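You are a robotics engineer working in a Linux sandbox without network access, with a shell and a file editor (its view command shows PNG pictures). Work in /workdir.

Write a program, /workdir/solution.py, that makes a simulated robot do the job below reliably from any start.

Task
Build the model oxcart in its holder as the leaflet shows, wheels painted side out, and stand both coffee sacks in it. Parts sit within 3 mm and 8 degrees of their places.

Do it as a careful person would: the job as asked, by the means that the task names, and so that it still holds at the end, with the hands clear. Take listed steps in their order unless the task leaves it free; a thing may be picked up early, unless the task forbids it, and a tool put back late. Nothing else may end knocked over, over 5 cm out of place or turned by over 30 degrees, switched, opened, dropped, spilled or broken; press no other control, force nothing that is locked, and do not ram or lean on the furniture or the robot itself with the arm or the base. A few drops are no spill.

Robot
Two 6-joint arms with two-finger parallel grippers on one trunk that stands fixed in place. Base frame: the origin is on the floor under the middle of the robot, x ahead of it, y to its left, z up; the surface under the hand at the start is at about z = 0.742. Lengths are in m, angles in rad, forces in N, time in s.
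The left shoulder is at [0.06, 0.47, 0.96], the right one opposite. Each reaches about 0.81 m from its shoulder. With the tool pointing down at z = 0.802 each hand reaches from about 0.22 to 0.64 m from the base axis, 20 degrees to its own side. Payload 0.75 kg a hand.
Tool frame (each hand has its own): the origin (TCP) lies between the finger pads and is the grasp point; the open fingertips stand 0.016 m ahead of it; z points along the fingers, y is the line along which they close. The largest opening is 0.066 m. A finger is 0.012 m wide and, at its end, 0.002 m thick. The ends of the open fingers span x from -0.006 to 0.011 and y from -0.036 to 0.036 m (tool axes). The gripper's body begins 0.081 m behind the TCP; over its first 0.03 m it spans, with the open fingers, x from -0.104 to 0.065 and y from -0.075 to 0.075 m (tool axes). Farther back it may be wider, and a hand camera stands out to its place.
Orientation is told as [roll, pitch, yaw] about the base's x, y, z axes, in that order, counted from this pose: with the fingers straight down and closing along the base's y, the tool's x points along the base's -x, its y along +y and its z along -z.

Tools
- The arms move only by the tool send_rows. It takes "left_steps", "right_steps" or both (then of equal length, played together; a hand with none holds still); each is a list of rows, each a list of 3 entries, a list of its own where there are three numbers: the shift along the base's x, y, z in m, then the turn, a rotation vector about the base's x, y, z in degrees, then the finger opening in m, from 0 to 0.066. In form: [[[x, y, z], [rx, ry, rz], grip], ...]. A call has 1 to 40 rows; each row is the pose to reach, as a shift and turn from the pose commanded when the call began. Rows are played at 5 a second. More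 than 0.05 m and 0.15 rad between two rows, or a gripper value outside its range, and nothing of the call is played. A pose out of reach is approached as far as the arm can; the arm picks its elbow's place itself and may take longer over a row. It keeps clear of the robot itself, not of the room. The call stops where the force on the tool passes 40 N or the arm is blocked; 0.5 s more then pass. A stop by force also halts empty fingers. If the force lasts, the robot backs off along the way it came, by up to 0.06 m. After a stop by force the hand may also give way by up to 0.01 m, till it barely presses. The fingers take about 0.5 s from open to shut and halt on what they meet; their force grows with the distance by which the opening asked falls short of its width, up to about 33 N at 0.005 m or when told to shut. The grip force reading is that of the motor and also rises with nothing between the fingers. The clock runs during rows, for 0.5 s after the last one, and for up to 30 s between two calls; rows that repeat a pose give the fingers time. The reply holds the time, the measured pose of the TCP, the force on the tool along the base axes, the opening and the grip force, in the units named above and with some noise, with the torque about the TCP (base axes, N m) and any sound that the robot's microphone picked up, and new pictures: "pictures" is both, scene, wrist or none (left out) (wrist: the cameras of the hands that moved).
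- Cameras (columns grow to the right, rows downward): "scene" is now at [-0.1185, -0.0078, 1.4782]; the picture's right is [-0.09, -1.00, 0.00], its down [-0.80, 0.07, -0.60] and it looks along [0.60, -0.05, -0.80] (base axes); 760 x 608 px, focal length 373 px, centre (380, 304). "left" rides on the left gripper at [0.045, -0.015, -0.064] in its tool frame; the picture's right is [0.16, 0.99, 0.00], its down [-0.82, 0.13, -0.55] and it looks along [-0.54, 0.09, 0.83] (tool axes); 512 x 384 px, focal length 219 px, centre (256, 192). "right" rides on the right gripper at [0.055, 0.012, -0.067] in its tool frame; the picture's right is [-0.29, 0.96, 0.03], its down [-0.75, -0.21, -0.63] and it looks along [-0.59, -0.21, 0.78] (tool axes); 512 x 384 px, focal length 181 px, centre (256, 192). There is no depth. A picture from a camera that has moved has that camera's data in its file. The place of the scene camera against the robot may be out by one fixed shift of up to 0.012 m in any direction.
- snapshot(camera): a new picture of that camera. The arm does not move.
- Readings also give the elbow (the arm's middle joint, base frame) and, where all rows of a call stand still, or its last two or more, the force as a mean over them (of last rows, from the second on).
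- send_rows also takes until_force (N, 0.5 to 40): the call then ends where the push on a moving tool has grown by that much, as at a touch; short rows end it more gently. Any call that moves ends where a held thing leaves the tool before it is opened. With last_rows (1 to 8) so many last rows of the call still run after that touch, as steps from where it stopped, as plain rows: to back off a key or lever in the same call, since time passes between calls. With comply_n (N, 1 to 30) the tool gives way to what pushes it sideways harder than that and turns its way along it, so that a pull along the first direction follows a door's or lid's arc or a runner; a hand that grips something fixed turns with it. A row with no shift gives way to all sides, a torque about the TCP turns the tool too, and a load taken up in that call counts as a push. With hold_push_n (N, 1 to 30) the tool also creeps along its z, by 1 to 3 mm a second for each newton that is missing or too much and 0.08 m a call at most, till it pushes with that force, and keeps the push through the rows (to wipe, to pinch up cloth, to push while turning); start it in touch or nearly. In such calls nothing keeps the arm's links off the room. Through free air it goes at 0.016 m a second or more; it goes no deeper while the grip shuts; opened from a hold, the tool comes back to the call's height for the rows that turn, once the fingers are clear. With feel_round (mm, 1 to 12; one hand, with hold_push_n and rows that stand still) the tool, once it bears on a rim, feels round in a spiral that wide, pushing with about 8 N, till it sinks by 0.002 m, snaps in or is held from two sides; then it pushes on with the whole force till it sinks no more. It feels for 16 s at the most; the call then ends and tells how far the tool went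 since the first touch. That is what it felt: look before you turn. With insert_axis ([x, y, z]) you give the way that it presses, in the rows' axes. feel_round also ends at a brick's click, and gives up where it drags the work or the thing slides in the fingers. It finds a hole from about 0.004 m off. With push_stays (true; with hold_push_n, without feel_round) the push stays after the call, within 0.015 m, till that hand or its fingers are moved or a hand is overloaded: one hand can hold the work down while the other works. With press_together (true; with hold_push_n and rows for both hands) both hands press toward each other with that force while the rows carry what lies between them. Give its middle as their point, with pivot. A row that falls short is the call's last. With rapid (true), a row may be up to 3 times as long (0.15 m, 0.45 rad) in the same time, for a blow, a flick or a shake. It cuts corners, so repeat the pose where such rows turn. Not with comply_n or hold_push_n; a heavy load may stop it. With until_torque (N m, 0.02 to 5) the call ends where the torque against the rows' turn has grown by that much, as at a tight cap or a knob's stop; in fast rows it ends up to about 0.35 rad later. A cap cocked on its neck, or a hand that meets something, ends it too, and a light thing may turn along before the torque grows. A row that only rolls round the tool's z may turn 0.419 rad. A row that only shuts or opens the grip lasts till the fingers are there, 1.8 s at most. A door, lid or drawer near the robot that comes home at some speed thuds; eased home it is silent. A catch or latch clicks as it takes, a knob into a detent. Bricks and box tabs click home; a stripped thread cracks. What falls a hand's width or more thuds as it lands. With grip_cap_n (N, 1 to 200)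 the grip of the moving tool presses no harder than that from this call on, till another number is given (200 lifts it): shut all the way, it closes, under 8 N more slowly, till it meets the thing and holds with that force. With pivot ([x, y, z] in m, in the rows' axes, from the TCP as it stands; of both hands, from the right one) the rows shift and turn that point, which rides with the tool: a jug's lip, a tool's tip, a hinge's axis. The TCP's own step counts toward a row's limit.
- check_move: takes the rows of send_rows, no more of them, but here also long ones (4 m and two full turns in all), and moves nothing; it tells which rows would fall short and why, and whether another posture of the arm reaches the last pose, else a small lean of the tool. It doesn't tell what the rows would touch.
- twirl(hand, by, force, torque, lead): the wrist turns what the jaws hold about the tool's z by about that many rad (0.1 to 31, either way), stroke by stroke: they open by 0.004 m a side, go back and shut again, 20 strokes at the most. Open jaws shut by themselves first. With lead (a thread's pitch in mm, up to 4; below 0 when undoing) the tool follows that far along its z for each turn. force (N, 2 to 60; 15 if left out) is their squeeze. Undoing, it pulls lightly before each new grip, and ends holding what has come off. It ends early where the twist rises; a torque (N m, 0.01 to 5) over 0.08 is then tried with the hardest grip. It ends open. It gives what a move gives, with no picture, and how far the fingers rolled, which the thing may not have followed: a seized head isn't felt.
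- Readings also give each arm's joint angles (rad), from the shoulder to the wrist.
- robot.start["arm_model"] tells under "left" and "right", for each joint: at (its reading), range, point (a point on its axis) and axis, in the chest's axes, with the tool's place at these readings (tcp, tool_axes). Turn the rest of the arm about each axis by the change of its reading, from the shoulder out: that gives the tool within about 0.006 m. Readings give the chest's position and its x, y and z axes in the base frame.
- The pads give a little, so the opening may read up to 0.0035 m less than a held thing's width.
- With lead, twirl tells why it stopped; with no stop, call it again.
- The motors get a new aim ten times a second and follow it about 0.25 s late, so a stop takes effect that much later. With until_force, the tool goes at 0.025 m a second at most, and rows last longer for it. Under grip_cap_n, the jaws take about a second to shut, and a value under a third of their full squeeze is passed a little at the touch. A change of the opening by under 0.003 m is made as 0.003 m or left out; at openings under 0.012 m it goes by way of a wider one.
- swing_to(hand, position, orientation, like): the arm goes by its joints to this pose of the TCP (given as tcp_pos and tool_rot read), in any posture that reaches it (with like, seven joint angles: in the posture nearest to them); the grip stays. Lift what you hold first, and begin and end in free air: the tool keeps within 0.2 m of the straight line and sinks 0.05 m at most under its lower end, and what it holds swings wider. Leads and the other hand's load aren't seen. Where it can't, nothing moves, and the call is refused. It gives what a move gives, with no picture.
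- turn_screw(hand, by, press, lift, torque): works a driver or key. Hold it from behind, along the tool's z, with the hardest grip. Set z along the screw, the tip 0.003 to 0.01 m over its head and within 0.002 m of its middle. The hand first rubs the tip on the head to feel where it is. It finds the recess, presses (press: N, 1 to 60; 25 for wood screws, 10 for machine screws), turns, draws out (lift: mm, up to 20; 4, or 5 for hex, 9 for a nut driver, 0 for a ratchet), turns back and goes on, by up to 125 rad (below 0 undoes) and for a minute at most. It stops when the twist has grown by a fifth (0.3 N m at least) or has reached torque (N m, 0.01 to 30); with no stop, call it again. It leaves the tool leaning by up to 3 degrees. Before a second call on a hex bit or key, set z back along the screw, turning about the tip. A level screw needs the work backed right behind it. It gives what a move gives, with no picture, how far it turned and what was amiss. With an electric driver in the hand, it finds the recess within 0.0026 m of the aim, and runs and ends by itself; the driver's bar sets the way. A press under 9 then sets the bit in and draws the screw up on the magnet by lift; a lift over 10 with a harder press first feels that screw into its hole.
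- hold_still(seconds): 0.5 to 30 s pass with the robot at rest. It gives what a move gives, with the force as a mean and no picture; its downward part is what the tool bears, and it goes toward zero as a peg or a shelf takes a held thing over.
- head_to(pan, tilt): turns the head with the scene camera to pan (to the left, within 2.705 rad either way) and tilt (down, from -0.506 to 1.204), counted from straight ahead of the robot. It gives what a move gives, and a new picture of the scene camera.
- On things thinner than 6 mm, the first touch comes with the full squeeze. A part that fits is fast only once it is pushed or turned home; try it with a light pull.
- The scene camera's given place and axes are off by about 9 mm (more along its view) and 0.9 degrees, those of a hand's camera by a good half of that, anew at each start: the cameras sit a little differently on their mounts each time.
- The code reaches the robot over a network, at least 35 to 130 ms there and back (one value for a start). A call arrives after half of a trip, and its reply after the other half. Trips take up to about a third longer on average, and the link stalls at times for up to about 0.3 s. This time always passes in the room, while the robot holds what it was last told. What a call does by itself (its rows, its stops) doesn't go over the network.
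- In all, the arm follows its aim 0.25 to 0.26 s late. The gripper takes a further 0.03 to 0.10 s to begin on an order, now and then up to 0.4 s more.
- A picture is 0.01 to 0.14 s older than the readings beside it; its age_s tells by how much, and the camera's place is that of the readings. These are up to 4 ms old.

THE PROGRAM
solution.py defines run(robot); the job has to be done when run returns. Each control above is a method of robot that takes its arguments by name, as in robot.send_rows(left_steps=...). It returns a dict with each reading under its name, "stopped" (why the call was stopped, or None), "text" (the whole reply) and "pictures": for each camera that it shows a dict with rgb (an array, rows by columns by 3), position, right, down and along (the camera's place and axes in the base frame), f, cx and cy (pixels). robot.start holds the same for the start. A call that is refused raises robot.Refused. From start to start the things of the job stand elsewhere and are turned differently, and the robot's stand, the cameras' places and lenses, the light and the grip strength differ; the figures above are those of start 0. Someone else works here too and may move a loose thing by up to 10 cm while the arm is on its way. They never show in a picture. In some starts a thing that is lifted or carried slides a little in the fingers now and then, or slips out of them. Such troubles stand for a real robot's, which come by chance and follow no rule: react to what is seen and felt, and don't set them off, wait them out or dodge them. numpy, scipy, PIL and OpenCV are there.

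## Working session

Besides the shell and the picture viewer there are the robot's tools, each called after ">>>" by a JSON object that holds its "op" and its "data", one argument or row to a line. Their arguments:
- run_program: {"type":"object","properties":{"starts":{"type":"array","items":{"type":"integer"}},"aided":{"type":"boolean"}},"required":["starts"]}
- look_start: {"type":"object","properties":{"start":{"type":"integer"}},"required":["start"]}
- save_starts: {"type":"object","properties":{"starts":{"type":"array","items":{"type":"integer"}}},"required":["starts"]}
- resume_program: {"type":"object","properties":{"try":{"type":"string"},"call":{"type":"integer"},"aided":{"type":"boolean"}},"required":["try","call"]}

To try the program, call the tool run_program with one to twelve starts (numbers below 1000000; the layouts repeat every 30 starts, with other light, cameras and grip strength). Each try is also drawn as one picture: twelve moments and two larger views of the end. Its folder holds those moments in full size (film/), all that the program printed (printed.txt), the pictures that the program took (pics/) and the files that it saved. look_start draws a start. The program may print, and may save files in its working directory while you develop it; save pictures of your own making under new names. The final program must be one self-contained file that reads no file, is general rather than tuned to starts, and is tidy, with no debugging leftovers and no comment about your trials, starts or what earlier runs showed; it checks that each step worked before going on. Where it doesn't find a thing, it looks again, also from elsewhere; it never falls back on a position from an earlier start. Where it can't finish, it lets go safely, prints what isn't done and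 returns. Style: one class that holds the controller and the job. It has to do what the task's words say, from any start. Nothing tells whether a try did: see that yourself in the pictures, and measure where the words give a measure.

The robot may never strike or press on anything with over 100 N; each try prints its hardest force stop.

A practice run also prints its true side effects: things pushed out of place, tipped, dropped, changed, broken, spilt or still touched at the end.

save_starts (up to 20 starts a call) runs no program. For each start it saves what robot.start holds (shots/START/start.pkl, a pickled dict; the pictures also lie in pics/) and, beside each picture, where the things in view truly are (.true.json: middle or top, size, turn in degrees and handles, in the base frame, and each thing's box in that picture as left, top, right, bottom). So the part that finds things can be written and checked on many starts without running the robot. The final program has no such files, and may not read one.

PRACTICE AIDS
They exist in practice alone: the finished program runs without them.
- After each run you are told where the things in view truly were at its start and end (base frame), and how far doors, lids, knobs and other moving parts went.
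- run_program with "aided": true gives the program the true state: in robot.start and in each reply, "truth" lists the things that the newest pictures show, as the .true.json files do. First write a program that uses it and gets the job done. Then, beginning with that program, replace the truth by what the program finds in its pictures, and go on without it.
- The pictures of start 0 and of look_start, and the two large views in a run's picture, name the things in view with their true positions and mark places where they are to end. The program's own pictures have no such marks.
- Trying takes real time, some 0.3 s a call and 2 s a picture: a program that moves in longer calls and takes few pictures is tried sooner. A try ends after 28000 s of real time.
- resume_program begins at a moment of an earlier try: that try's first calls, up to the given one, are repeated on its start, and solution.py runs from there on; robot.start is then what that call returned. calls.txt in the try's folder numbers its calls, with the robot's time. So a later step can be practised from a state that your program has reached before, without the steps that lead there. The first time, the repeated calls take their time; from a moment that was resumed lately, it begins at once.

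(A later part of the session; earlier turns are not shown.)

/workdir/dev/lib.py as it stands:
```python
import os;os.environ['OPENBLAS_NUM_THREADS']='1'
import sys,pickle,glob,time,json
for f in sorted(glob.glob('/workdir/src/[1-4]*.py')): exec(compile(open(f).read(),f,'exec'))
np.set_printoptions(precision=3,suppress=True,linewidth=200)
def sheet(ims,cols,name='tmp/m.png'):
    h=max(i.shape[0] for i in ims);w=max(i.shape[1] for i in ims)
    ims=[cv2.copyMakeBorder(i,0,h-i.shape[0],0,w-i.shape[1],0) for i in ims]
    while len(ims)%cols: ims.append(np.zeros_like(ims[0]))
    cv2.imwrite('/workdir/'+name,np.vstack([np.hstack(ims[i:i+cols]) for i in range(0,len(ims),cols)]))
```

```bash
cd /workdir && cat src/70_plan*
```

```text
    # ------------------------------------------------------------ planning

    def goal_frame(self, target, height=0.0):
        return self.cart.pose @ pose(target.rotation, (target.place + height * target.way) * self.mm)

    def ghosts(self):
        """The room that the parts still to come will take up, the wheels' way on included."""
        return [(SHAPES[target.kind], scaled(self.goal_frame(target, height), self.tuning[SCALE]))
                for target in LEAFLET if not self.part_at(target)
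                for height in (range(0, 70, 13) if target.kind == "wheel" else [0])]

    def part_at(self, target):
        return next((body for body in self.bodies if body.home is target), None)

    @staticmethod
    def symmetries(kind):
        return np.array([pose(rz(2 * np.pi * k / SYMMETRY[kind])) for k in range(SYMMETRY[kind])])

    def grips(self, body):
        """The tool's poses on the body; the last one is the present grip if it is held."""
        points, tools, widths, costs = GRIPS[body.kind]
        tools, widths = tools.copy(), widths * self.mm
        tools[:, :3, 3] += points * self.mm
        if body.holder:
            tools, widths, costs = np.r_[tools, [inverse(body.pose)]], np.r_[widths, body.holder.width], np.r_[costs, 0]
        return Record(tools=tools, widths=widths, costs=costs, slop=1.5 * (np.arange(len(tools)) >= len(points)))

    def options(self, body, grips, frames, costs=0.0, shifts=np.zeros((1, 3))):
        """Every way in which an arm reaches the body at these poses, each pose moved by each shift."""
        turned = np.array(frames)[:, None] @ self.symmetries(body.kind)
        tools = turned[:, :, None] @ grips.tools
        up, height = tools[..., 2, :3], (tools[..., 2, 3] - self.table) / MM
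        palm = height + (up @ SHAPES["palm"].corners.T).min(axis=-1)
        up = np.where([0, 1, 0], -np.abs(up), up)
        tips = height + (up @ SHAPES["finger"].corners.T).min(axis=-1) + up[..., 1] * (grips.widths / MM / 2 + 4)
        floor = min(apply(self.solid(body, frames[0])[1], body.shape.corners)[:, 2].min() - self.table, 0) / MM
        frame, variant, grip = np.nonzero((palm > floor + 4 - grips.slop) & (tips > floor - 3 * grips.slop))
        cost = (costs + np.zeros(len(frames)))[frame] + grips.costs[grip] + 0.1 * np.maximum(12 - palm[frame, variant, grip], 0)
        tools = np.repeat(tools[frame, variant, grip][:, None], len(shifts), axis=1)
        tools[..., :3, 3] += shifts
        cost = cost[:, None] + np.array([strain(joints_for(side, tools)) for side in SIDES])
        side, row, moved = np.nonzero(np.isfinite(cost))
        return Record(side=side, grip=grip[row], frame=frame[row], tool=tools[row, moved], cost=cost[side, row, moved],
                      station=frame[row] * len(shifts) + moved, stations=len(frames) * len(shifts), steps={})

    def free_spots(self, body):
        """Spots of the table on which the body is out of the way, the best first."""
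        spots = np.array(list(itertools.product(np.arange(0.2, 0.56, 0.025), np.arange(-0.5, 0.51, 0.025), [0])))
        spots = spots[(spots[:, :2] @ self.tabletop[:, :2].T + self.tabletop[:, 2] < -body.shape.radius * MM).all(axis=1)]
        space = np.min([distance_to(shape, apply(np.linalg.inv(matrix), spots + (self.table + height) * UP))
                        for shape, matrix in self.scenery(body) + self.ghosts() for height in (0.005, 0.07)], axis=0)
        space = space - body.shape.radius
        merit = np.minimum(space, 50) + self.rng.uniform(0, 25, len(spots)) - 25 * np.abs(spots[:, 1])
        return spots[np.argsort(-merit)[:45]]

    def rest_options(self, body, grips):
        """The ways to lay the body down on a free spot of the table."""
        lies = [(rz(angle * DEG) @ rotation, 3 * number) for number, (rotation, period) in
                enumerate(LIES[body.kind][:2 if body.kind == "collar" else 1]) for angle in range(0, period, 20)]
        dislike = 8 * (body.kind in ("post", "side board", "end board"))
        return self.options(body, grips, [self.resting(body.shape, rotation, self.table * UP) for rotation, _ in lies],
                            np.array([cost + dislike for _, cost in lies]), self.free_spots(body))

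    def hand_room(self, side, tool, gap, obstacles):
        """The room in mm round the fingers and round the rest of the arm."""
        joints = joints_for(side, tool)
        if not np.isfinite(joints).all():
            return -99, -99
        solids = arm_solids(side, joints, gap)
        return clearance(solids[:2], obstacles, 4), self.room(solids[2:4], obstacles, 12)

    def way_out(self, side, tool, gap, obstacles, ways, slop, load=None, hindrances=()):
        """The first of the ways (lists of shifts) that is clear for hand and load, and a cost for how tight it is."""
        for shifts in ways:
            cost, joints = 0.0, joints_for(side, np.array([tool, shift(shifts[-1]) @ tool]))
            stops = np.vstack([np.linspace(a, b, 2 + int(norm(b - a) / 0.012))
                               for a, b in zip([0.003 * unit(shifts[0]), *shifts], shifts)])
            for stop in stops if np.abs(joints[1] - joints[0]).max() < 0.8 else ():
                fingers, palm = self.hand_room(side, shift(stop) @ tool, gap, obstacles)
                if fingers < 1 - slop or palm < 4 - slop or (
                        load and clearance([(load[0], shift(stop) @ load[1])], hindrances, 3) < 1):
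                    break
                cost = max(cost, 0.7 * max(2.5 - fingers, 0) + 0.2 * (12 - palm))
            else:
                if np.abs(joints[1] - joints[0]).max() < 0.8:
                    return shifts, cost
        return None, np.inf

    def station(self, body, grips, options, index, obstacles, target=None, taking=False):
        """Works out one option: how the hand comes and goes, both empty and loaded."""
        side, grip, tool = SIDES[options.side[index]], options.grip[index], options.tool[index]
        step = Record(action=self.pick if taking else self.fit_in if target else self.lay_down, arm=self.arms[side],
                      tool=tool, frame=tool @ inverse(grips.tools[grip]), width=grips.widths[grip], cost=np.inf,
                      target=target, drop=target.drops[options.frame[index]] if target and not taking else 0)
        solid, slop = self.solid(body, step.frame), grips.slop[grip]
        back, level = -tool[:3, 2], unit(-tool[:3, 2] * [1, 1, 0])
        for slack, dislike in ((0.007, 0), (0.004, 1)) if taking else ((0.005, 0), (0.003, 0.5)):
            step.opening = min(step.width + 2 * slack, WIDE)
            fingers, palm = self.hand_room(side, tool, step.opening, obstacles + [solid])
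            if fingers > -0.5 - slop and palm > 4 - slop:
                step.empty, cost = self.way_out(side, tool, step.opening, obstacles + [solid],
                                                [[0.04 * way] for way in (back, UP, unit(back + level))], slop)
                step.cost = cost + dislike
                if np.isfinite(cost):
                    break
        if np.isfinite(step.cost):
            ways = [[0.035 * UP], *([0.007 * UP, 0.01 * UP + 0.06 * rz(a) @ level] for a in (0, -0.8, 0.8))]
            hindrances = obstacles
            if target:
                way = self.cart.pose[:3, :3] @ target.way
                inside = max((self.goal_frame(target, target.depth) - step.frame)[:3, 3] @ way, 0)
                ways = [[(inside + 0.016) * way], [(inside + 0.003) * way, (inside + 0.005) * way + 0.025 * UP]]
                hindrances = self.scenery(body, self.cart, *(other for other in self.bodies if other.home))
            elif body.stocked and taking:
                ways, hindrances = ways[:1], []
            step.loaded, cost = self.way_out(side, tool, step.width, obstacles, ways, slop, solid, hindrances)
            step.cost += cost / 2
        return step

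    def meeting(self, body, grips, giver, given, variant, taken):
        """Works out where and how one hand passes the body to the other."""
        sides = SIDES[giver], SIDES[1 - giver]
        tools = grips.tools[given], self.symmetries(body.kind)[variant] @ grips.tools[taken]
        gaps = np.minimum(grips.widths[[given, taken]] + [0.01, 0.014], WIDE)
        step = Record(action=self.hand_over, arm=self.arms[sides[1]], width=grips.widths[taken], opening=gaps[1], cost=np.inf)
        for backs in ((0, 0), (0, 0.012), (0.012, 0), (0, 0.035), (0.035, 0)):
            first, second = (fingers_at(tool @ shift(-back * Z), gap) + [(SHAPES["palm"], scaled(tool @ shift(-back * Z)))]
                             for tool, gap, back in zip(tools, gaps, backs))
            if clearance(first, second, 7) < 6 - grips.slop[given] or clearance(second, [self.solid(body, np.eye(4))], 3) < 2:
                return step
        frames = np.array([pose(turn(unit(self.rng.normal(size=3)) * self.rng.uniform(0, 1) ** 0.4 * np.pi)) for _ in range(800)] * 8)
        frames[:, :3, 3] = self.rng.uniform([0.2, -0.25, 0.08], [0.42, 0.25, 0.24], (len(frames), 3)) + self.table * UP
        joints = [joints_for(side, frames @ tool) for side, tool in zip(sides, tools)]
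        over = apply(inverse(self.cart.pose), frames[:, :3, 3])
        cost = sum(strain(joints_for(side, frames @ tool @ shift(-back * Z)))
                   for side, tool in zip(sides, tools) for back in (0, 0.04))
        cost += 8 * (frames[:, 2, 3] - self.table) + 0.7 * ((np.abs(over[:, 1]) < 0.08) & (over[:, 0] > -0.24))
        cost += 0.15 * sum(np.nan_to_num(np.abs(angles[:, 3])) for angles in joints)
        for index in np.argsort(cost)[:40]:
            if np.isfinite(cost[index]) and all(self.room(arm_solids(side, angles[index], WIDE)[:4], self.scenery(body), 26) > 25
                                                for side, angles in zip(sides, joints)):
                if self.room([self.solid(body, frames[index])], self.scenery(body), 26) > 25:
                    step.frame, step.tool, step.cost = frames[index], frames[index] @ tools[1], max(cost[index] - 3, 0) / 2
                    step.empty = [-0.04 * step.tool[:3, 2]]
                    break
        return step

    def choices(self, body, target):
        """All that may be done with the body on its way to the target."""
        grips = self.grips(body)
        lay = self.rest_options(body, grips)
        turned = self.symmetries(body.kind)[:, None] @ grips.tools
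        facing = dot(grips.tools[:, None, None, :3, 2], turned[..., :3, 2])
        apart = norm((grips.tools[:, None, None] - turned) @ [*FINGER_TIPS, 1])
        passing = np.where((facing < 0.35) & (apart > 0.02), 7 + 2 * np.maximum(facing + 0.4, 0) + grips.costs, np.inf)
        passing[..., grips.slop > 0] = np.inf
        take = Record(**{**vars(lay), "cost": self.taking_cost(lay) + np.where(grips.slop[lay.grip] > 0, np.inf, 6), "steps": {}})
        fit = self.options(body, grips, [self.goal_frame(target, drop) for drop in target.drops], np.array(target.drops) / 8)
        return Record(grips=grips, lay=lay, take=take, fit=fit, passing=np.array([passing, passing]), meetings={})

    @staticmethod
    def taking_cost(options):
        """A camera that hangs below the fingers sees little of what they are to take."""
        return options.cost + 1.5 * np.maximum(-options.tool[:, 2, 0], 0)

    @staticmethod
    def prospects(choices):
        """The cost still to come for each hand and grip, and for each place of rest, by the number of new grips."""
        lay, take, fit = choices.lay, choices.take, choices.fit
        holds, rests = [np.full((2, len(choices.grips.tools)), np.inf)], []
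        np.minimum.at(holds[0], (fit.side, fit.grip), fit.cost)
        for _ in range(REGRIPS):
            rests.append(np.full(lay.stations, np.inf))
            np.minimum.at(rests[-1], take.station, take.cost + holds[-1][take.side, take.grip])
            hold = np.minimum(holds[-1], (choices.passing + holds[-1][::-1, None, None]).min(axis=(2, 3)))
            np.minimum.at(hold.ravel(), lay.side * hold.shape[1] + lay.grip, lay.cost + rests[-1][lay.station])
            holds.append(hold)
        return holds, rests

    def plan(self, body, target, aside=False):
        """The cheapest clear chain of steps that takes the body to the target, by way of the table if aside."""
        choices = self.choices(body, target)
        grips, lay, take, fit = choices.grips, choices.lay, choices.take, choices.fit
        first = self.options(body, grips, [self.where(body)])
        first.cost = self.taking_cost(first)
        near, later = self.scenery(body), self.scenery(body) + self.ghosts()

        def choose(options, costs, *details):
            index = costs.argmin() if len(costs) else None
            if index is None or not np.isfinite(costs[index]):
                raise Trouble("no way to bring the " + body.kind)
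            if index not in options.steps:
                options.steps[index] = self.station(body, grips, options, index, *details)
                options.cost[index] += options.steps[index].cost
                surprises.append(options.steps[index].cost)
            chain.append(options.steps[index])
            return options.side[index], options.grip[index], options.station[index]

        for tries in range(1500):
            (holds, rests), chain, surprises = self.prospects(choices), [], [0.0]
            if aside:
                holds[-1][:] = np.inf
                np.minimum.at(holds[-1], (lay.side, lay.grip), lay.cost + rests[-1][lay.station])
            if body.holder:
                side, grip = SIDES.index(body.holder.side), len(grips.tools) - 1
            else:
                side, grip, _ = choose(first, first.cost + holds[-1][first.side, first.grip], near, body.entered, True)
            for left in range(REGRIPS - 1, -2, -1):
                if np.isinf(sum(surprises)):
                    break
                fitting = np.where((fit.side == side) & (fit.grip == grip), fit.cost, np.inf)
                forced = aside and left == REGRIPS - 1
                if left < 0 or not forced and holds[0][side, grip] <= holds[left + 1][side, grip]:
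                    choose(fit, fitting, near, target)
                    break
                laying = np.where((lay.side == side) & (lay.grip == grip), lay.cost + rests[left][lay.station], np.inf)
                passing = choices.passing[side, grip] + holds[left][1 - side]
                if forced or laying.min(initial=np.inf) <= passing.min():
                    spot = choose(lay, laying, near)[2]
                    side, grip, _ = choose(take, np.where(take.station == spot, take.cost + holds[left][take.side, take.grip],
                                                          np.inf), later if aside else near, None, True)
                else:
                    key = (side, grip, *np.unravel_index(passing.argmin(), passing.shape))
                    if key not in choices.meetings:
                        choices.meetings[key] = self.meeting(body, grips, *key)
                        choices.passing[key] += choices.meetings[key].cost
                        surprises.append(choices.meetings[key].cost)
                    chain.append(choices.meetings[key])
                    side, grip = 1 - side, key[3]
            if sum(surprises) <= 0.3 + 0.02 * tries:
                self.tries = tries  # DEV
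                return chain
        raise Trouble("no way to bring the " + body.kind)

    def rough_room(self, tools, gap, obstacles, far=15.0):
        """About how much room in mm the hand has at each of many poses."""
        hand = fingers_at(np.eye(4), gap) + [(SHAPES["palm"], scaled(np.eye(4)))]
        probes = np.vstack([apply(matrix, np.r_[shape.corners, shape.probes[::12]]) for shape, matrix in hand])
        points = probes @ tools[:, :3, :3].transpose(0, 2, 1) + tools[:, None, :3, 3]
        room = np.minimum((points[..., 2] - self.table) / MM, far)
        for shape, matrix in obstacles:
            local = apply(np.linalg.inv(matrix), points)
            near = (np.abs(local - shape.middle) < shape.half + far).all(axis=-1)
            room[near] = np.minimum(room[near], distance_to(shape, local[near]))
        return room[:, probes[:, 2] < 0].min(axis=1)

    def touches(self, point, obstacles):
        """The arms and tool poses that bring the shut fingertips to a point, those with most room first."""
        angles = self.rng.uniform([-np.pi, 0, -np.pi], [np.pi, 1, np.pi], (30000, 3))
        tools = np.array([pose(aim(heading, lean ** 0.6, roll), point) for heading, lean, roll in angles]) @ shift(-FINGER_ENDS)
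        found = []
        for side in SIDES:
            cost = strain(joints_for(side, tools)) + 2 * np.maximum(-tools[:, 2, 0], 0)
            index = np.flatnonzero(np.isfinite(cost))[:2500]
            found += [(cost[k] - room, side, k) for k, room in zip(index, self.rough_room(tools[index], 0, obstacles)) if room > 2]
        return [(self.arms[side], tools[k]) for _, side, k in sorted(found)[:80]]

    def plan_drag(self, body, strokes):
        """How the shut fingers can draw a body over the table by one of the strokes, the earlier the better."""
        carried = self.carried(body)
        solid, obstacles, others = self.solid(body), self.scenery(body), self.scenery(body, *carried)
        point = apply(solid[1], body.shape.core)
        point[2] = apply(solid[1], body.shape.corners)[:, 2].min() + (0.011 if body.shape.radius > 40 else 0.003)
        hooked = body.kind == "collar" and abs(body.pose[2, 2]) > 0.9
        touches = self.touches(point, others)
        for stroke in strokes:
            swept = [(body.shape, shift(u * stroke + 0.003 * UP) @ solid[1]) for u in np.linspace(0.2, 1, 5)]
            for arm, tool in touches if clearance(swept, others, 1) > 0 else ():
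                while not hooked and clearance(fingers_at(tool, 0), [solid] + [self.solid(other) for other in carried], 4) < 3:
                    tool = shift(-0.003 * unit(stroke)) @ tool
                back = -tool[:3, 2]
                empty, _ = self.way_out(arm.side, tool, 0, obstacles, [[0.008 * UP, 0.008 * UP + 0.03 * way]
                                                                       for way in (UP, back, unit(stroke))], 1.5)
                if empty and self.way_out(arm.side, tool, 0, others, [[stroke, *(stroke + empty)]], 1.5)[0]:
                    return Record(action=self.drag, arm=arm, tool=tool, frame=body.pose, stroke=stroke, empty=empty, cost=0)
        raise Trouble("no way to reach the " + body.kind)

    def strokes_into_the_open(self, body):
        """Shifts of a body over the table, first those that bring it nearer to an arm and clear of the rest."""
        strokes = np.array([rz(angle * DEG) @ [length, 0, 0] for length in (0.07, 0.045, 0.025) for angle in range(0, 360, 20)])
        core, obstacles, merits = apply(self.solid(body)[1], body.shape.core), self.scenery(body), []
        axes = [pose(aim(heading * DEG, lean * DEG)) for heading in range(0, 360, 15) for lean in (5, 20, 30, 40, 50)]
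        for stroke in strokes:
            tools = shift(core + stroke) @ axes @ shift(-FINGER_TIPS)
            tools = tools[np.isfinite([joints_for(side, tools) for side in SIDES]).any(axis=(0, 2))]
            merits.append(np.exp(self.rough_room(tools, 0.03, obstacles, 10) / 4).sum() * self.rng.uniform(1, 1.3))
        return strokes[np.argsort(merits)[::-1]]

    def hindrance(self, body, target):
        """The loose thing beside the target but for which the body could be brought there, if there is one."""
        way = [self.solid(body, self.goal_frame(target, height)) for height in (0, target.depth + 10)]
        loose = [other for other in self.bodies if other.kind in LIES and other.known
                 and other is not body and not (other.entered or other.stocked)]
        gaps = [clearance(way, [self.solid(other)], 60) for other in loose]
        for other in (loose[index] for index in np.argsort(gaps) if gaps[index] < 50):
            group = [other] + self.carried(other)
            for member in group:
                member.known = False
            try:
                self.plan(body, target)
                return other
            except Trouble:
                continue
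            finally:
                for member in group:
                    member.known = True
        return None

    def strokes_aside(self, stand):
        """Short shifts that take a stand away from the growing cart but leave it about where it stood."""
        if stand.origin is None:
            stand.origin = self.middle(stand)
        solids, ghosts = [self.solid(body) for body in [stand] + self.carried(stand)], self.ghosts()
        strokes = [rz(angle * DEG) @ [length, 0, 0] for length in (0.028, 0.016) for angle in range(0, 360, 15)]
        strokes = [stroke for stroke in strokes if norm(self.middle(stand) + stroke - stand.origin) < 0.045]
        gains = np.array([clearance([(shape, shift(stroke) @ matrix) for shape, matrix in solids], ghosts, 80) for stroke in strokes])
        return [strokes[index] for index in np.argsort(-gains) if gains[index] > clearance(solids, ghosts, 80) + 4]

    def choose_part(self, target):
        """The free part for the target that leaves the best ones for the like targets."""
        targets = [target] + [other for other in LEAFLET
                              if other.kind == target.kind and other is not target and not self.part_at(other)]
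        bodies = [body for body in self.bodies if body.kind == target.kind and not body.home]
        costs = np.full((len(targets), len(bodies)), 60.0)
        for row, other in zip(costs, targets):
            choices = self.choices(bodies[0], other)
            hold = self.prospects(choices)[0][2]
            for number, body in enumerate(bodies):
                if body.known:
                    first = self.options(body, choices.grips, [self.where(body)])
                    row[number] = (self.taking_cost(first) + hold[first.side, first.grip]).min(initial=60)
        costs[0] = 1.01 * costs[0] + [8 * body.setbacks - 99 * (bool(body.holder) or body.entered is target) for body in bodies]
        return bodies[min(itertools.permutations(range(len(bodies))), key=lambda order: costs[:, order].trace())[0]]

    def will_be_shut_in(self, body):
        """Whether the growing cart would hit the body or make it hard to take."""
        grips, ghosts = self.grips(body), self.ghosts()
        if clearance([self.solid(body)], ghosts) < 12:
            return True
        options = self.options(body, grips, [body.pose])
        for index in np.argsort(self.taking_cost(options))[:40]:
            now = self.station(body, grips, options, index, self.scenery(body), None, True).cost
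            if self.station(body, grips, options, index, self.scenery(body) + ghosts, None, True).cost < now + 0.5:
                return False
        return True
```

```bash
cd /workdir && cat src/75_act*; cat dev/fake.py; cat dev/t_job.py; tail -5 tmp/fake/4/log.txt
```

```text
    # ------------------------------------------------------------ handling parts

    @staticmethod
    def matched(kind, frame, reference):
        """The pose that looks like frame and is turned most like the reference."""
        between = frame[:3, :3].T @ reference[:3, :3]
        angle = np.arctan2(between[1, 0] - between[0, 1], between[0, 0] + between[1, 1])
        return frame @ pose(rz(angle if SYMMETRY[kind] > 4 else angle - wrap(angle, 2 * np.pi / SYMMETRY[kind])))

    def offset(self, body, target):
        """How far in mm the body's leading end is before its place and beside its way, and its turn in degrees."""
        frame = self.where(body)
        wanted = self.matched(body.kind, self.goal_frame(target), frame)
        miss = (apply(frame, target.tip * self.mm) - apply(wanted, target.tip * self.mm)) @ self.cart.pose[:3, :3] / self.mm
        return miss @ target.way, norm(np.cross(miss, target.way)), norm(twist_between(wanted, frame)[3:]) / DEG

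    def has_grip(self, arm):
        return max(arm.width - 0.007, 0.0006) < arm.gap < arm.width + 0.004

    def detach(self, arm):
        body = arm.held
        body.pose, body.holder, arm.held = self.where(body), None, None

    def withdraw(self, arm, shifts):
        tool = self.tool(arm)
        self.glide(arm, *(shift(way) @ tool for way in shifts), pace=0.008, free=False)

    def pick(self, body, step):
        """Takes the body from where it lies or from the other hand, looking at it on the way in."""
        arm, giver, views = step.arm, body.holder, []
        grip = inverse(step.frame) @ step.tool

        def wanted(share):
            return shift(share * step.empty[0]) @ self.matched(body.kind, self.where(body), step.frame) @ grip

        if not giver:
            self.make_way(arm)
        self.set_grip(arm, step.opening)
        self.travel(arm, joints_for(arm.side, shift(step.empty[0]) @ step.tool))
        for share in (0.45, 0, 0):
            views += [self.snap(side) for side in (SIDES if giver else [arm.side])]
            if not self.look(body, views, HELD if giver else LYING):
                body.known = bool(giver)
                raise Trouble(f"the {body.kind} isn't where it was")
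            if norm((self.tool(arm) - wanted(share)) @ [*FINGER_TIPS, 1]) > 1.3 * MM:
                self.reach(arm, wanted(share), 1.2 + 4 * share)
        arm.width = step.width
        self.set_grip(arm, 0)
        if not self.has_grip(arm):
            self.set_grip(arm, step.opening)
            self.withdraw(arm, step.empty)
            raise Trouble(f"the fingers missed the {body.kind}")
        planned = inverse(wanted(0)) @ self.where(body)
        slip = twist_between(planned, inverse(self.tool(arm)) @ self.where(body)) * [1, 0, 1, 0, 1, 0]
        body.pose, body.holder, body.stocked, arm.held = nudged(planned, slip), arm, None, body
        if giver:
            giver.held = None
            self.set_grip(giver, giver.width + 0.01)
            self.withdraw(giver, [-0.04 * self.tool(giver)[:3, 2]])
        else:
            self.withdraw(arm, step.loaded)
            body.entered = None
        self.find_in_hand(body, [self.snap(side) for side in (SIDES if giver else [arm.side])])

    def find_in_hand(self, body, views):
        """Finds how the body sits in the fingers, which may have squared it up or let it pivot."""
        first, results = body.pose, []
        swings = [np.zeros(3)] + [share * np.arccos(abs(axis[1])) * unit(np.cross(axis * axis[1], Y))
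                                  for axis in first[:3, :3].T if 0.4 < abs(axis[1]) < 0.99 for share in (0.5, 1)]
        for pivots in ((0,), (-15, 15, -30, 30, -50, 50, -70, 70)):
            for pivot, swing in itertools.product(pivots, swings):
                body.pose = pose(ry(pivot * DEG) @ turn(swing), FINGER_TIPS) @ shift(-FINGER_TIPS) @ first
                results += self.fit(views, [(body, JUST_TAKEN)])
            best = max(results, key=lambda result: result.backing - 1.5 / np.sqrt(result.count + 1))
            if best.score > 0.8:
                break
        body.pose = best.frame if best.score > 0.5 else first
        self.look(body, views, HELD)

    def drag(self, body, step):
        """Draws a body over the table with the shut fingertips."""
        arm, views = step.arm, []
        self.make_way(arm)
        for turned in (-30, 30):
            self.peer(arm, self.middle(body), turned, 35, 0.18, subjects=[body, self.cart])
            views.append(self.snap(arm.side))
        if not self.look(body, views, LYING):
            body.known = False
            raise Trouble(f"the {body.kind} isn't where it was")
        arm.width = 0.0
        self.set_grip(arm, 0)
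        self.travel(arm, joints_for(arm.side, shift(step.empty[-1]) @ step.tool))
        self.look(body, views + [self.snap(arm.side)], LYING)
        tool = shift((body.pose - step.frame)[:3, 3]) @ step.tool
        self.reach(arm, shift(step.empty[0]) @ tool)
        self.glide(arm, tool, shift(step.stroke) @ tool, pace=0.003, free=False)
        for other in self.bodies:
            if other is body or other.stocked is body:
                other.pose = shift(step.stroke) @ other.pose
        self.withdraw(arm, step.empty)
        self.seek(body)

    def hand_over(self, body, step):
        giver = body.holder
        self.make_way(giver)
        self.travel(giver, joints_for(giver.side, step.frame @ inverse(body.pose), strict=False))
        self.pick(body, step)

    def let_go(self, step):
        self.detach(step.arm)
        self.set_grip(step.arm, step.opening)
        self.withdraw(step.arm, step.empty)

    def lay_down(self, body, step):
        arm = step.arm
        self.make_way(arm)
        self.travel(arm, joints_for(arm.side, shift(step.loaded[-1]) @ step.tool))
        self.look(body, [self.snap(arm.side)], HELD)
        tool = self.matched(body.kind, step.frame, self.where(body)) @ inverse(body.pose)
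        self.glide(arm, *(shift(way) @ tool for way in [*step.loaded[-2::-1], 0.007 * UP]))
        self.glide(arm, shift(-0.003 * UP) @ tool, pace=0.003, free=False)
        self.let_go(step)

    def guided(self, target, guides):
        """The shift and turn of the way into a place that follow from how its guides stand."""
        mouth = self.goal_frame(target, target.depth)
        nominal, actual = [mouth[:3, 3]], [mouth[:3, 3]]
        if guides:
            frames = [self.matched(guide.kind, self.goal_frame(guide.home), guide.pose) for guide in guides]
            tops = [guide.shape.solids[0][0][:, 2].max() * self.mm * Z for guide in guides]
            nominal = [apply(frame, top) for frame, top in zip(frames, tops)]
            actual = [apply(guide.pose, top) for guide, top in zip(guides, tops)]
        return np.r_[np.mean(actual, axis=0) - np.mean(nominal, axis=0),
                     0, 0, wrap(bearing(actual[-1] - actual[0]) - bearing(nominal[-1] - nominal[0]))]

    def fit_in(self, body, step):
        """Puts the held body into its place leg by leg while the other hand's camera watches."""
        arm, target, watcher = step.arm, step.target, self.arms[OTHER[step.arm.side]]
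        guides, views = [self.part_at(LEAFLET[number]) for number in target.guides], []

        def wanted(height, dither=np.zeros(3)):
            frame = self.matched(body.kind, self.goal_frame(target, height), step.tool @ body.pose) @ shift(dither)
            return nudged(frame, self.guided(target, guides) * np.clip(2.4 * height / target.depth - 1.2, 0, 1)) @ inverse(body.pose)

        def watch(turned):
            self.peer(watcher, mouth, turned, 55, 0.14, avoid=avoid, margin=15, subjects=[body, self.cart, *guides])

        def check():
            if not self.look(body, views + [self.snap(side) for side in SIDES], JUST_TAKEN if views else HELD, guides):
                raise Trouble(f"the {body.kind} doesn't show in the hand")
            views.clear()

        def advance(height, leeway):
            last, level = height <= step.drop, not target.way[2]
            for push in (2, 5, 9) if last and not step.drop else (0,):
                self.glide(arm, wanted(height - push), pace=0.004, free=False)
                if self.offset(body, target)[0] < height + (0.8 if level else 2.5):
                    break
            return has_come(height, leeway)

        def has_come(height, leeway):
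            if self.offset(body, target)[0] < height + 4:
                check()
            before, beside, _ = self.offset(body, target)
            return before < height + 3.5 and beside < leeway

        self.make_way(arm)
        self.travel(arm, joints_for(arm.side, shift(step.loaded[-1]) @ step.tool))
        mouth = apply(self.goal_frame(target, target.depth + 1), target.tip * self.mm)
        avoid = [solid for way in (0, step.loaded[-1], step.empty[-1])
                 for solid in arm_solids(arm.side, joints_for(arm.side, shift(way) @ step.tool), step.opening)]
        avoid.append(self.solid(body))
        entry, hover = target.depth - max(6, target.depth / 4.5), target.depth + 6
        for attempt in range(16):
            if attempt % 4 == 0:
                watch(self.rng.normal(-20, 3 * attempt))
                views.append(self.snap(watcher.side))
                watch(self.rng.normal(45, 3 * attempt))
                check()
            self.glide(arm, wanted(hover), free=hover > target.depth)
            check()
            dither = self.rng.normal(size=3) * [1, 1, 0] * np.clip(0.2 * (attempt - 1), 0, 1.1) * MM
            self.glide(arm, wanted(hover - 3, dither), wanted(max(min(entry, hover - 9), step.drop), dither), pace=0.003, free=False)
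            if not has_come(entry, 2.5):
                hover = target.depth + 6
                self.glide(arm, wanted(target.depth + 3), shift(step.loaded[-1]) @ wanted(step.drop), free=False)
            elif advance(step.drop, target.leeway + 0.1 * attempt):
                break
            else:
                hover = self.offset(body, target)[0] + 5
        else:
            raise Trouble(f"the {body.kind} doesn't go in")
        body.entered = target
        self.let_go(step)
        if step.drop:
            body.pose = self.matched(body.kind, self.goal_frame(target), body.pose)
        if not self.inspect(body, [self.snap(side) for side in SIDES]):
            raise Trouble(f"the {body.kind} isn't in its place")

    def inspect(self, body, views):
        """Checks that the body sits in the place that it has entered; in doubt, again from all round."""
        for limit in (2.0, 2.6):
            body.known = self.look(body, self.best_views(views or self.views_of(self.middle(body), 0.15, [body, self.cart]), body),
                                   LET_GO)
            before, beside, turned = self.offset(body, body.entered)
            body.home = body.entered if body.known and np.hypot(before, beside) < limit and turned < 2.8 * limit else None
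            if body.home:
                return True
            views = None
        return False

    def put_away(self, body):
        """Sets a held body down on a free spot as it happens to sit in the fingers."""
        arm, obstacles = body.holder, self.scenery()
        for spot, lean, heading in itertools.product(self.free_spots(body), (0, 30), range(0, 360, 45)):
            tool = pose(aim(heading * DEG, lean * DEG), spot)
            lowest = min(apply(matrix, shape.corners)[:, 2].min()
                         for shape, matrix in fingers_at(tool, arm.gap + 0.01) + [self.solid(body, tool @ body.pose)])
            tool[2, 3] = self.table - lowest
            if self.way_out(arm.side, tool, arm.gap + 0.01, obstacles, [[0.05 * UP]], 0)[0]:
                self.make_way(arm)
                self.travel(arm, joints_for(arm.side, shift(0.05 * UP) @ tool))
                self.glide(arm, tool, pace=0.004, free=False)
                body.known = False
                return self.let_go(Record(arm=arm, opening=arm.gap + 0.01, empty=[0.05 * UP]))
        raise Trouble(f"nowhere to put the {body.kind}")
# offline dry run of the job with a kinematic robot and blind looks
exec(open('/workdir/dev/load.py').read())
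exec(compile(open('/workdir/dev/debug.py').read(),'/workdir/dev/debug.py','exec'))
class R:
    class Refused(Exception): pass
    def __init__(s,start): s.start=start;s.r=dict(start)
    def send_rows(s,**k):
        for h in SIDES:
            if h+'_steps' in k:
                a,b_,g=k[h+'_steps'][-1];arm=B.arms[h];q=joints_for(h,nudged(links(h,arm.aim)[2],np.r_[a,np.radians(b_)]))
                assert np.isfinite(q).all(),'aim out of range'
                q=q-np.choose(arm.way,lead(q))
                s.r[h+'_joint angles']=np.insert(q*READING_SIGNS[h],2,0);s.r[h+'_finger_gap']=g or max(arm.width-.001,0);s.r[h+'_tcp_pos']=links(h,q)[2][:3,3];s.r['clock']+=.5+.2*len(k[h+'_steps'])
        return dict(s.r,stopped=None)
    snapshot=swing_to=hold_still=send_rows
class F(Dev):
    def look(s,*a,**k): return True
    def find_in_hand(s,*a): pass
    def seek(s,x):
        x.known=x.pose is not None
        if not x.known: raise Trouble('lost')
    def snap(s,c): return s.latest.get(c)
    def best_views(s,v,b): return v
    def showing(s,v,b): return 1
os.makedirs('/workdir/tmp/fake',exist_ok=True);os.chdir('/workdir/tmp/fake')
for n in map(int,sys.argv[1:]):
    B=layout(n,F);st={'clock':0}
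    for h,a in B.arms.items(): st.update({h+'_joint angles':np.insert(a.read*READING_SIGNS[h],2,0),h+'_finger_gap':WIDE,h+'_tcp_pos':links(h,a.read)[2][:3,3]})
    ROBOT=B.robot=Counted(R(st));t=time.time();print(n,[x.kind for x in B.bodies if not x.known],end=': ');LIMIT=6
    os.system(f'rm -rf /workdir/tmp/fake/{n}');os.makedirs(f'/workdir/tmp/fake/{n}');os.chdir(f'/workdir/tmp/fake/{n}')
    for a in B.arms.values(): B.park(a)
    try: B.clear_the_site();B.build()
    except SystemError as e: print(e,end='')
    print(ROBOT.n,round(ROBOT.clock),round(time.time()-t),flush=True)
def test(b):
    global LIMIT,UNTIL
    LIMIT,UNTIL=5,900
    b.work()
[184 563s] PLAN 7 post  pL53>hR-64>fR-55 [495.9, 270.8, 758.8]
[190 579s]   gap 14.42 of 15.42
[191 582s] PLAN 7 post  hR-60>fR-55 [495.9, 270.8, 793.8]
[197 598s]   gap 14.42 of 15.42
[199 601s] PLAN 7 post  fR-55 [337.1, 75.5, 828.6]
```

```bash
cd /workdir && sleep 20; tail -3 tmp/fake/4/log.txt; ls tmp/fake; cat tmp/a.txt; cat dev/debug.py; cat dev/load.py; cat dev/mk.sh dev/lg.sh
```

```text
[364 1176s]   offset [-2.0, 0.1, 0.0]
[364 1176s]   offset [-2.0, 0.1, 0.0]
[366 1179s]   offset [-2.0, 0.1, 0.0]
0
1
15
2
3
4
ckpt.pkl
log.txt
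moves.txt
v
0 []: co~ pi~ wh wh co co pi pi po po po po si si en en yo pi sa sa 515 1811 98
1 []: co~ (drag)co~ wh (drag)wh co co pi pi po po po po si si en en yo pi sa sa 505 1771 155
2 []: co~ (drag)pi~ pi~ wh wh co co pi pi po po po po si si en en yo pi sa sa 492 1659 165
3 []: co~ pi~ wh wh co co pi pi po po po po si si en en yo pi sa sa 520 1845 114


# ======================= development harness
import pickle, time, os, sys, traceback
cv2.setNumThreads(1)
try:
    import ctypes, glob as _g
    for _f in _g.glob(os.path.dirname(np.__file__)+'/../*.libs/*openblas*'):
        _l=ctypes.CDLL(_f)
        for _n in ('scipy_openblas_set_num_threads64_','scipy_openblas_set_num_threads','openblas_set_num_threads64_','openblas_set_num_threads'):
            if hasattr(_l,_n): getattr(_l,_n)(1)
except Exception: pass
np.set_printoptions(precision=2, suppress=True, linewidth=220, legacy='1.25')
class Counted:
    def __init__(s, robot): s.r=robot; s.start=robot.start; s.Refused=robot.Refused; s.n=0; s.clock=0; s.wait=0; s.truth={}
    def __getattr__(s, k):
        def f(**a):
            t=time.time(); s.n+=1; r=getattr(s.r,k)(**a); s.wait+=time.time()-t; s.clock=r.get('clock',s.clock); s.last=r
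            if r.get('truth'): s.truth=r['truth']
            if r.get('stopped') or 'heard' in r.get('text',''): LOG('!!',k,r.get('stopped'),[l for l in r['text'].split('\n') if 'heard' in l or 'stopped' in l])
            return r
        return f
def LOG(*a):
    with open('log.txt','a') as f: print(f'[{ROBOT.n} {ROBOT.clock:.0f}s]',*[round(float(x),2) if isinstance(x,(float,np.floating)) else x for x in a],file=f)
def strip(v): return Record(**{**{k:x for k,x in vars(v).items() if k not in('clear','robot')},'cache':{}})
class Pk(pickle.Pickler):
    def persistent_id(s,o):
        if isinstance(o,Record):
            for k,v in SHAPES.items():
                if v is o: return k
class Un(pickle.Unpickler):
    def persistent_load(s,k): return SHAPES[k]
def state(s): return {**{k:v for k,v in vars(s).items() if k not in('robot','seen','tried','rated')},'latest':{k:thin(v) for k,v in s.latest.items()}}
def thin(v): return Record(**{k:x for k,x in vars(v).items() if k not in('rgb','robot','cache')})
def show(c): return '>'.join(f"{s.action.__name__[0]}{s.arm.side[0].upper()}{np.arccos(-s.tool[2,2])/DEG*np.sign(s.tool[2,0]+1e-3):.0f}"+(f"d{s.drop}" if getattr(s,'drop',0) else '')+(f"!{x:.0f}" if (x:=s.cost+strain(joints_for(s.arm.side,s.tool)))>2.5 else '') for s in c)
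def r1(x): return np.round(x,1).tolist()
class Dev(OxcartBuilder):
    def learn_from(s, view, doubt):
        d=super().learn_from(view,doubt)
        return d
    def follow(s, arm, path, *a, **k):
        q0=s.joints(arm);super().follow(arm,path,*a,**k);T=links(arm.side,path[-1])[2]
        with open('moves.txt','a') as f: print(ROBOT.n,arm.side[0],arm.held.kind[:3] if arm.held else '-',*a,'go',r1((T-links(arm.side,q0)[2])[:3,3]*1e3),'err',r1((s.tool(arm)-T)[:3,3]*1e3),'q',r1((s.joints(arm)-path[-1])*1e3),'lag',r1((arm.aim-arm.read)*1e3),''.join(map(str,arm.way*1)), file=f)
    def snap(s, camera):
        v=super().snap(camera); v.truth=ROBOT.last.get('truth'); v.call=ROBOT.n; os.makedirs('v',exist_ok=True); cv2.imwrite('v/%d.png'%v.call,v.rgb); return v
    def look(s, body, views, doubt, guides=()):
        with open('looks.pkl','ab') as f: Pk(f).dump((ROBOT.n,state(s),body,[thin(v) for v in views],doubt,guides))
        p=body.pose; w=s.where(body)
        try: return super().look(body,views,doubt,guides)
        finally:
            r=s.seen;k=[1e3]*3+[1/DEG]*3
            LOG('  look',body.kind[:4],'%.2f/%.2f'%(r.score,r.backing),' '.join('%s%s%d:%.1f'%(x.view.camera[0],x.body.kind[0].upper(),x.count,x.score) for x in r.sights[-6:]),'d',r1(twist_between(p,body.pose)*k),'w',r1((s.where(body)-w)[:3,3]*1e3))
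    def offset(s, body, target):
        o=super().offset(body,target);LOG('  offset',r1(o));return o
    def set_grip(s, arm, opening):
        super().set_grip(arm,opening)
        if opening==0: LOG('  gap',arm.gap*1e3,'of',getattr(arm,'width',0)*1e3)
    def plan(s, body, target, aside=False):
        with open('ckpt.pkl','ab') as f: Pk(f).dump((ROBOT.n,state(s)))
        c=super().plan(body,target,aside);LOG('PLAN',[i for i,g in enumerate(LEAFLET) if g is target][0],body.kind,'aside'*aside,show(c),r1(s.where(body)[:3,3]*1e3));return c
    def plan_drag(s, body, strokes):
        c=super().plan_drag(body,strokes);LOG('DRAG',body.kind,show([c]),r1(body.pose[:3,3]*1e3),r1(c.stroke*1e3));print('(drag)',end='');return c
    def seek(s, body):
        try: return super().seek(body)
        finally: LOG('SEEK',body.kind,body.known,body.pose is None or (r1(body.pose[:3,3]*1e3),r1(body.pose[:3,2])),[(round(float(r.score),2),r.count) for r in getattr(s,'tried',[])])
    def recover(s, t, step):
        LOG('TROUBLE',t); s.troubles=getattr(s,'troubles',0)+1
        if s.troubles>LIMIT: raise SystemError('too many troubles')
        return super().recover(t,step)
    def bring(s, body, target, aside=False):
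        t=getattr(s,'troubles',0);ok=super().bring(body,target,aside);t=getattr(s,'troubles',0)-t
        LOG('DONE' if ok else 'FAILED',body.kind);print(body.kind[:2]+'~'*aside+'*'*t+('' if ok else ' FAILED'),end=' ')
        if ROBOT.clock>UNTIL: raise SystemError('time')
        return ok
    def put_away(s, body):
        LOG('AWAY',body.kind);print('(away)',end='');return super().put_away(body)
    def review(s, bodies):
        with open('ckpt.pkl','ab') as f: Pk(f).dump((ROBOT.n,state(s)))
        LOG('REVIEW');return super().review(bodies)
    def take_stock(s, views):
        super().take_stock(views);LOG('stock',r1(s.tuning*1e3),[x.kind for x in s.bodies if not x.known])
        with open('stock.pkl','wb') as f: Pk(f).dump((state(s),[thin(v) for v in views]))
LIMIT,UNTIL=12,1e9
def resume(b,run,call):
    with open(f'/workdir/runs/{run}/ckpt.pkl','rb') as f:
        while True:
            n,st=Un(f).load()
            if n==call: break
    vars(b).update(st);b.troubles=0;ROBOT.n=call;b.note(ROBOT.start)
    for v in b.latest.values(): v.rgb=np.zeros((384,512,3),np.uint8)
    for x in b.bodies:
        for k in ('home','entered'):
            g=getattr(x,k)
            if g: setattr(x,k,[t for t in LEAFLET if t.kind==g.kind and np.allclose(t.place,g.place,atol=3)][0])
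def run(robot):
    global ROBOT
    ROBOT=Counted(robot); t=time.time(); b=Dev(ROBOT) if robot.start.get('clock',0)<1 else object.__new__(Dev); b.robot=ROBOT
    try: test(b)
    except Exception: LOG(traceback.format_exc()); print(traceback.format_exc()[-300:] if not isinstance(sys.exc_info()[1],SystemError) else sys.exc_info()[1])
    print(f'calls {ROBOT.n} clock {ROBOT.clock:.0f} real {time.time()-t:.0f} wait {ROBOT.wait:.0f} cpu {time.process_time():.0f}')
# offline: a builder restored from a survey
exec(open('/workdir/dev/lib.py').read())
exec(compile(''.join(open(f).read() for f in sorted(glob.glob('/workdir/src/[5-8]*.py'))),'/workdir/tmp/cls.py','exec'))
open('/workdir/tmp/cls.py','w').write(''.join(open(f).read() for f in sorted(glob.glob('/workdir/src/[5-8]*.py'))))
cv2.setNumThreads(1);np.set_printoptions(precision=2,legacy='1.25')
NAMES={'painted wheel':'wheel','axle collar':'collar','grooved post':'post','linchpin':'pin','ox yoke':'yoke','little coffee sack':'sack','post block':'block'}
def surveys():
    out={}
    for f in sorted(glob.glob('/workdir/runs/*/survey.pkl')): out[int(f.split('start')[1].split('/')[0])]=f
    return dict(sorted(out.items()))
def load(f,cls=None):
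    if isinstance(f,int): f=surveys()[f]
    d=pickle.load(open(f,'rb'));b=(cls or OxcartBuilder)(Record(start=d['start']))
    b.cart=b.add_body('cart',np.eye(4));b.adopt(d['tuning']);b.leaflet=b.add_body('leaflet',d['leaflet']);T={}
    for i,v in enumerate(d['views']):
        v.stray={s:np.zeros(6) for s in MOUNT}
        b.register(v)
        for t in getattr(v,'truth',None) or d['start'].get('truth') or []: T[t['name'],tuple(t['centre'])]=t
    b.truth=list(T.values());return b,d['views']
def truth_of(b,kind,frame):
    c=apply(frame,SHAPES[kind].middle*b.mm);ts=[t for t in b.truth if NAMES.get(t['name'],t['name'])==kind]
    if not ts: return np.full(3,999.),0
    t=min(ts,key=lambda t:norm(c-t['centre']));return (c-t['centre'])*1000,wrap(bearing(frame[:,0])-t['yaw']*DEG)/DEG
def draw(b,v,bodies=None,k=2,crop=None):
    im=cv2.resize(v.rgb[...,::-1],None,fx=k,fy=k,interpolation=cv2.INTER_CUBIC)
    for body in bodies or [x for x in b.bodies if x.known]:
        e=visible_edges(v,body.shape,inverse(v.eye)@b.solid(body)[1],b.sight(v,body).screens)
        for p in e.pixel: cv2.circle(im,tuple(np.rint((p+.5)*k-.5).astype(int)),0,(0,255,0),-1)
    return im
def stocked_load(n,cls=None):
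    b,views=load(n,cls)
    for k,p in pickle.load(open(f'/workdir/tmp/stock{n}.pkl','rb'))[2:]: setattr(b,k,b.add_body(k,p))
    b.outline_table()
    if os.path.exists(f'/workdir/tmp/leaf{n}.pkl'): b.leaflet.pose,b.leaflet.size=pickle.load(open(f'/workdir/tmp/leaf{n}.pkl','rb'))
    return b,views
def closeup(b,v,bodies,size=400,half=None,plain=False):
    c=apply(inverse(v.eye),np.mean([apply(b.solid(x)[1],x.shape.middle) for x in bodies],axis=0));p=project(v,c)
    h=(half or bodies[0].shape.radius*1.3)*MM*v.f/c[2];k=size/(2*h);M=np.array([[k,0,-k*(p[0]-h)],[0,k,-k*(p[1]-h)]])
    im=cv2.warpAffine(v.rgb[...,::-1],M,(size,size),flags=cv2.INTER_CUBIC)
    for body in [] if plain else bodies:
        e=visible_edges(v,body.shape,inverse(v.eye)@b.solid(body)[1],b.sight(v,body).screens)
        for q in e.pixel: cv2.circle(im,tuple(np.rint(M@np.r_[q,1]).astype(int)),1,(0,255,0),-1)
    return im
class Un(pickle.Unpickler):
    def persistent_load(s,k): return SHAPES[k]
def records(f):
    with open(f,'rb') as h:
        while True:
            try: yield Un(h).load()
            except EOFError: return
def revive(st,cls=None):
    b=object.__new__(cls or OxcartBuilder);vars(b).update(st)
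    if not hasattr(b,'latest'): b.latest={s:Record(camera=s,f=200.,centre=np.array([256,192.]),stray={k:np.zeros(6) for k in MOUNT}) for s in SIDES}
    for v in b.latest.values():
        if not hasattr(v,'rgb'): v.rgb=np.zeros((384,512,3),np.uint8)
    for x in b.bodies:
        vars(x).setdefault('origin',None);vars(x).setdefault('setbacks',0)
    for x in b.bodies:
        for k in ('home','entered'):
            g=getattr(x,k)
            if g: setattr(x,k,[t for t in LEAFLET if t.kind==g.kind and np.allclose(t.place,g.place,atol=3)][0])
    return b
def rundir(r): return r if r.startswith('/') or r.startswith('tmp') else '/workdir/runs/'+r.replace('_','_start')
def ckpt(r,call,cls=None):
    return revive([st for n,st in records(rundir(r)+'/ckpt.pkl') if n<=call][-1],cls)
def layout(n,cls=None):
    fs=sorted(f for f in glob.glob('/workdir/runs/*/stock.pkl') if int(f.split('start')[1].split('/')[0])%30==n and f>'/workdir/runs/019' and '019_start16' not in f)
    if fs: return revive(next(records(fs[-1]))[0],cls)
    b=stocked_load(n,cls)[0];del b.latest
    for x in b.bodies: x.stocked={'post':b.block,'side board':b.rack,'end board':b.rack}.get(x.kind)
    return revive(vars(b),cls)
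def fatten(b,r,views):
    for v in views:
        v.rgb=np.ascontiguousarray(cv2.imread(rundir(r)+'/v/%d.png'%v.call));v.cache={};b.register(v)
    return views
def looked(r,call,cls=None):
    for n,st,body,views,doubt,guides in records(rundir(r)+'/looks.pkl'):
        if n>=call: break
    b=revive(st,cls);return b,body,fatten(b,r,views),doubt,guides
#!/bin/sh
cd /workdir
if [ -z "$1" ]; then cat src/*.py > solution.py; else cat src/*.py dev/debug.py dev/t_$1.py > solution.py; fi
python -c "import ast;ast.parse(open('solution.py').read())"
#!/bin/sh
# lg.sh RUN START [N] [all]
f=/workdir/runs/$1_start$2/log.txt
if [ -z "$4" ]; then grep "^\[" $f | grep -v "  look\|offset\|Traceback\|\] stock\|  gap\|DONE" | sed 's/ [0-9]*s\]//;s/^\[//' | uniq -f1 | tail -${3:-10} | cut -c1-150; else grep "^\[" $f | grep -v "Traceback\|\] stock" | sed 's/ [0-9]*s\] */ /;s/^\[//;s/, / /g' | awk -v a=$3 -v b=$4 '$1>=a&&$1<=b' | cut -c1-190; fi
```

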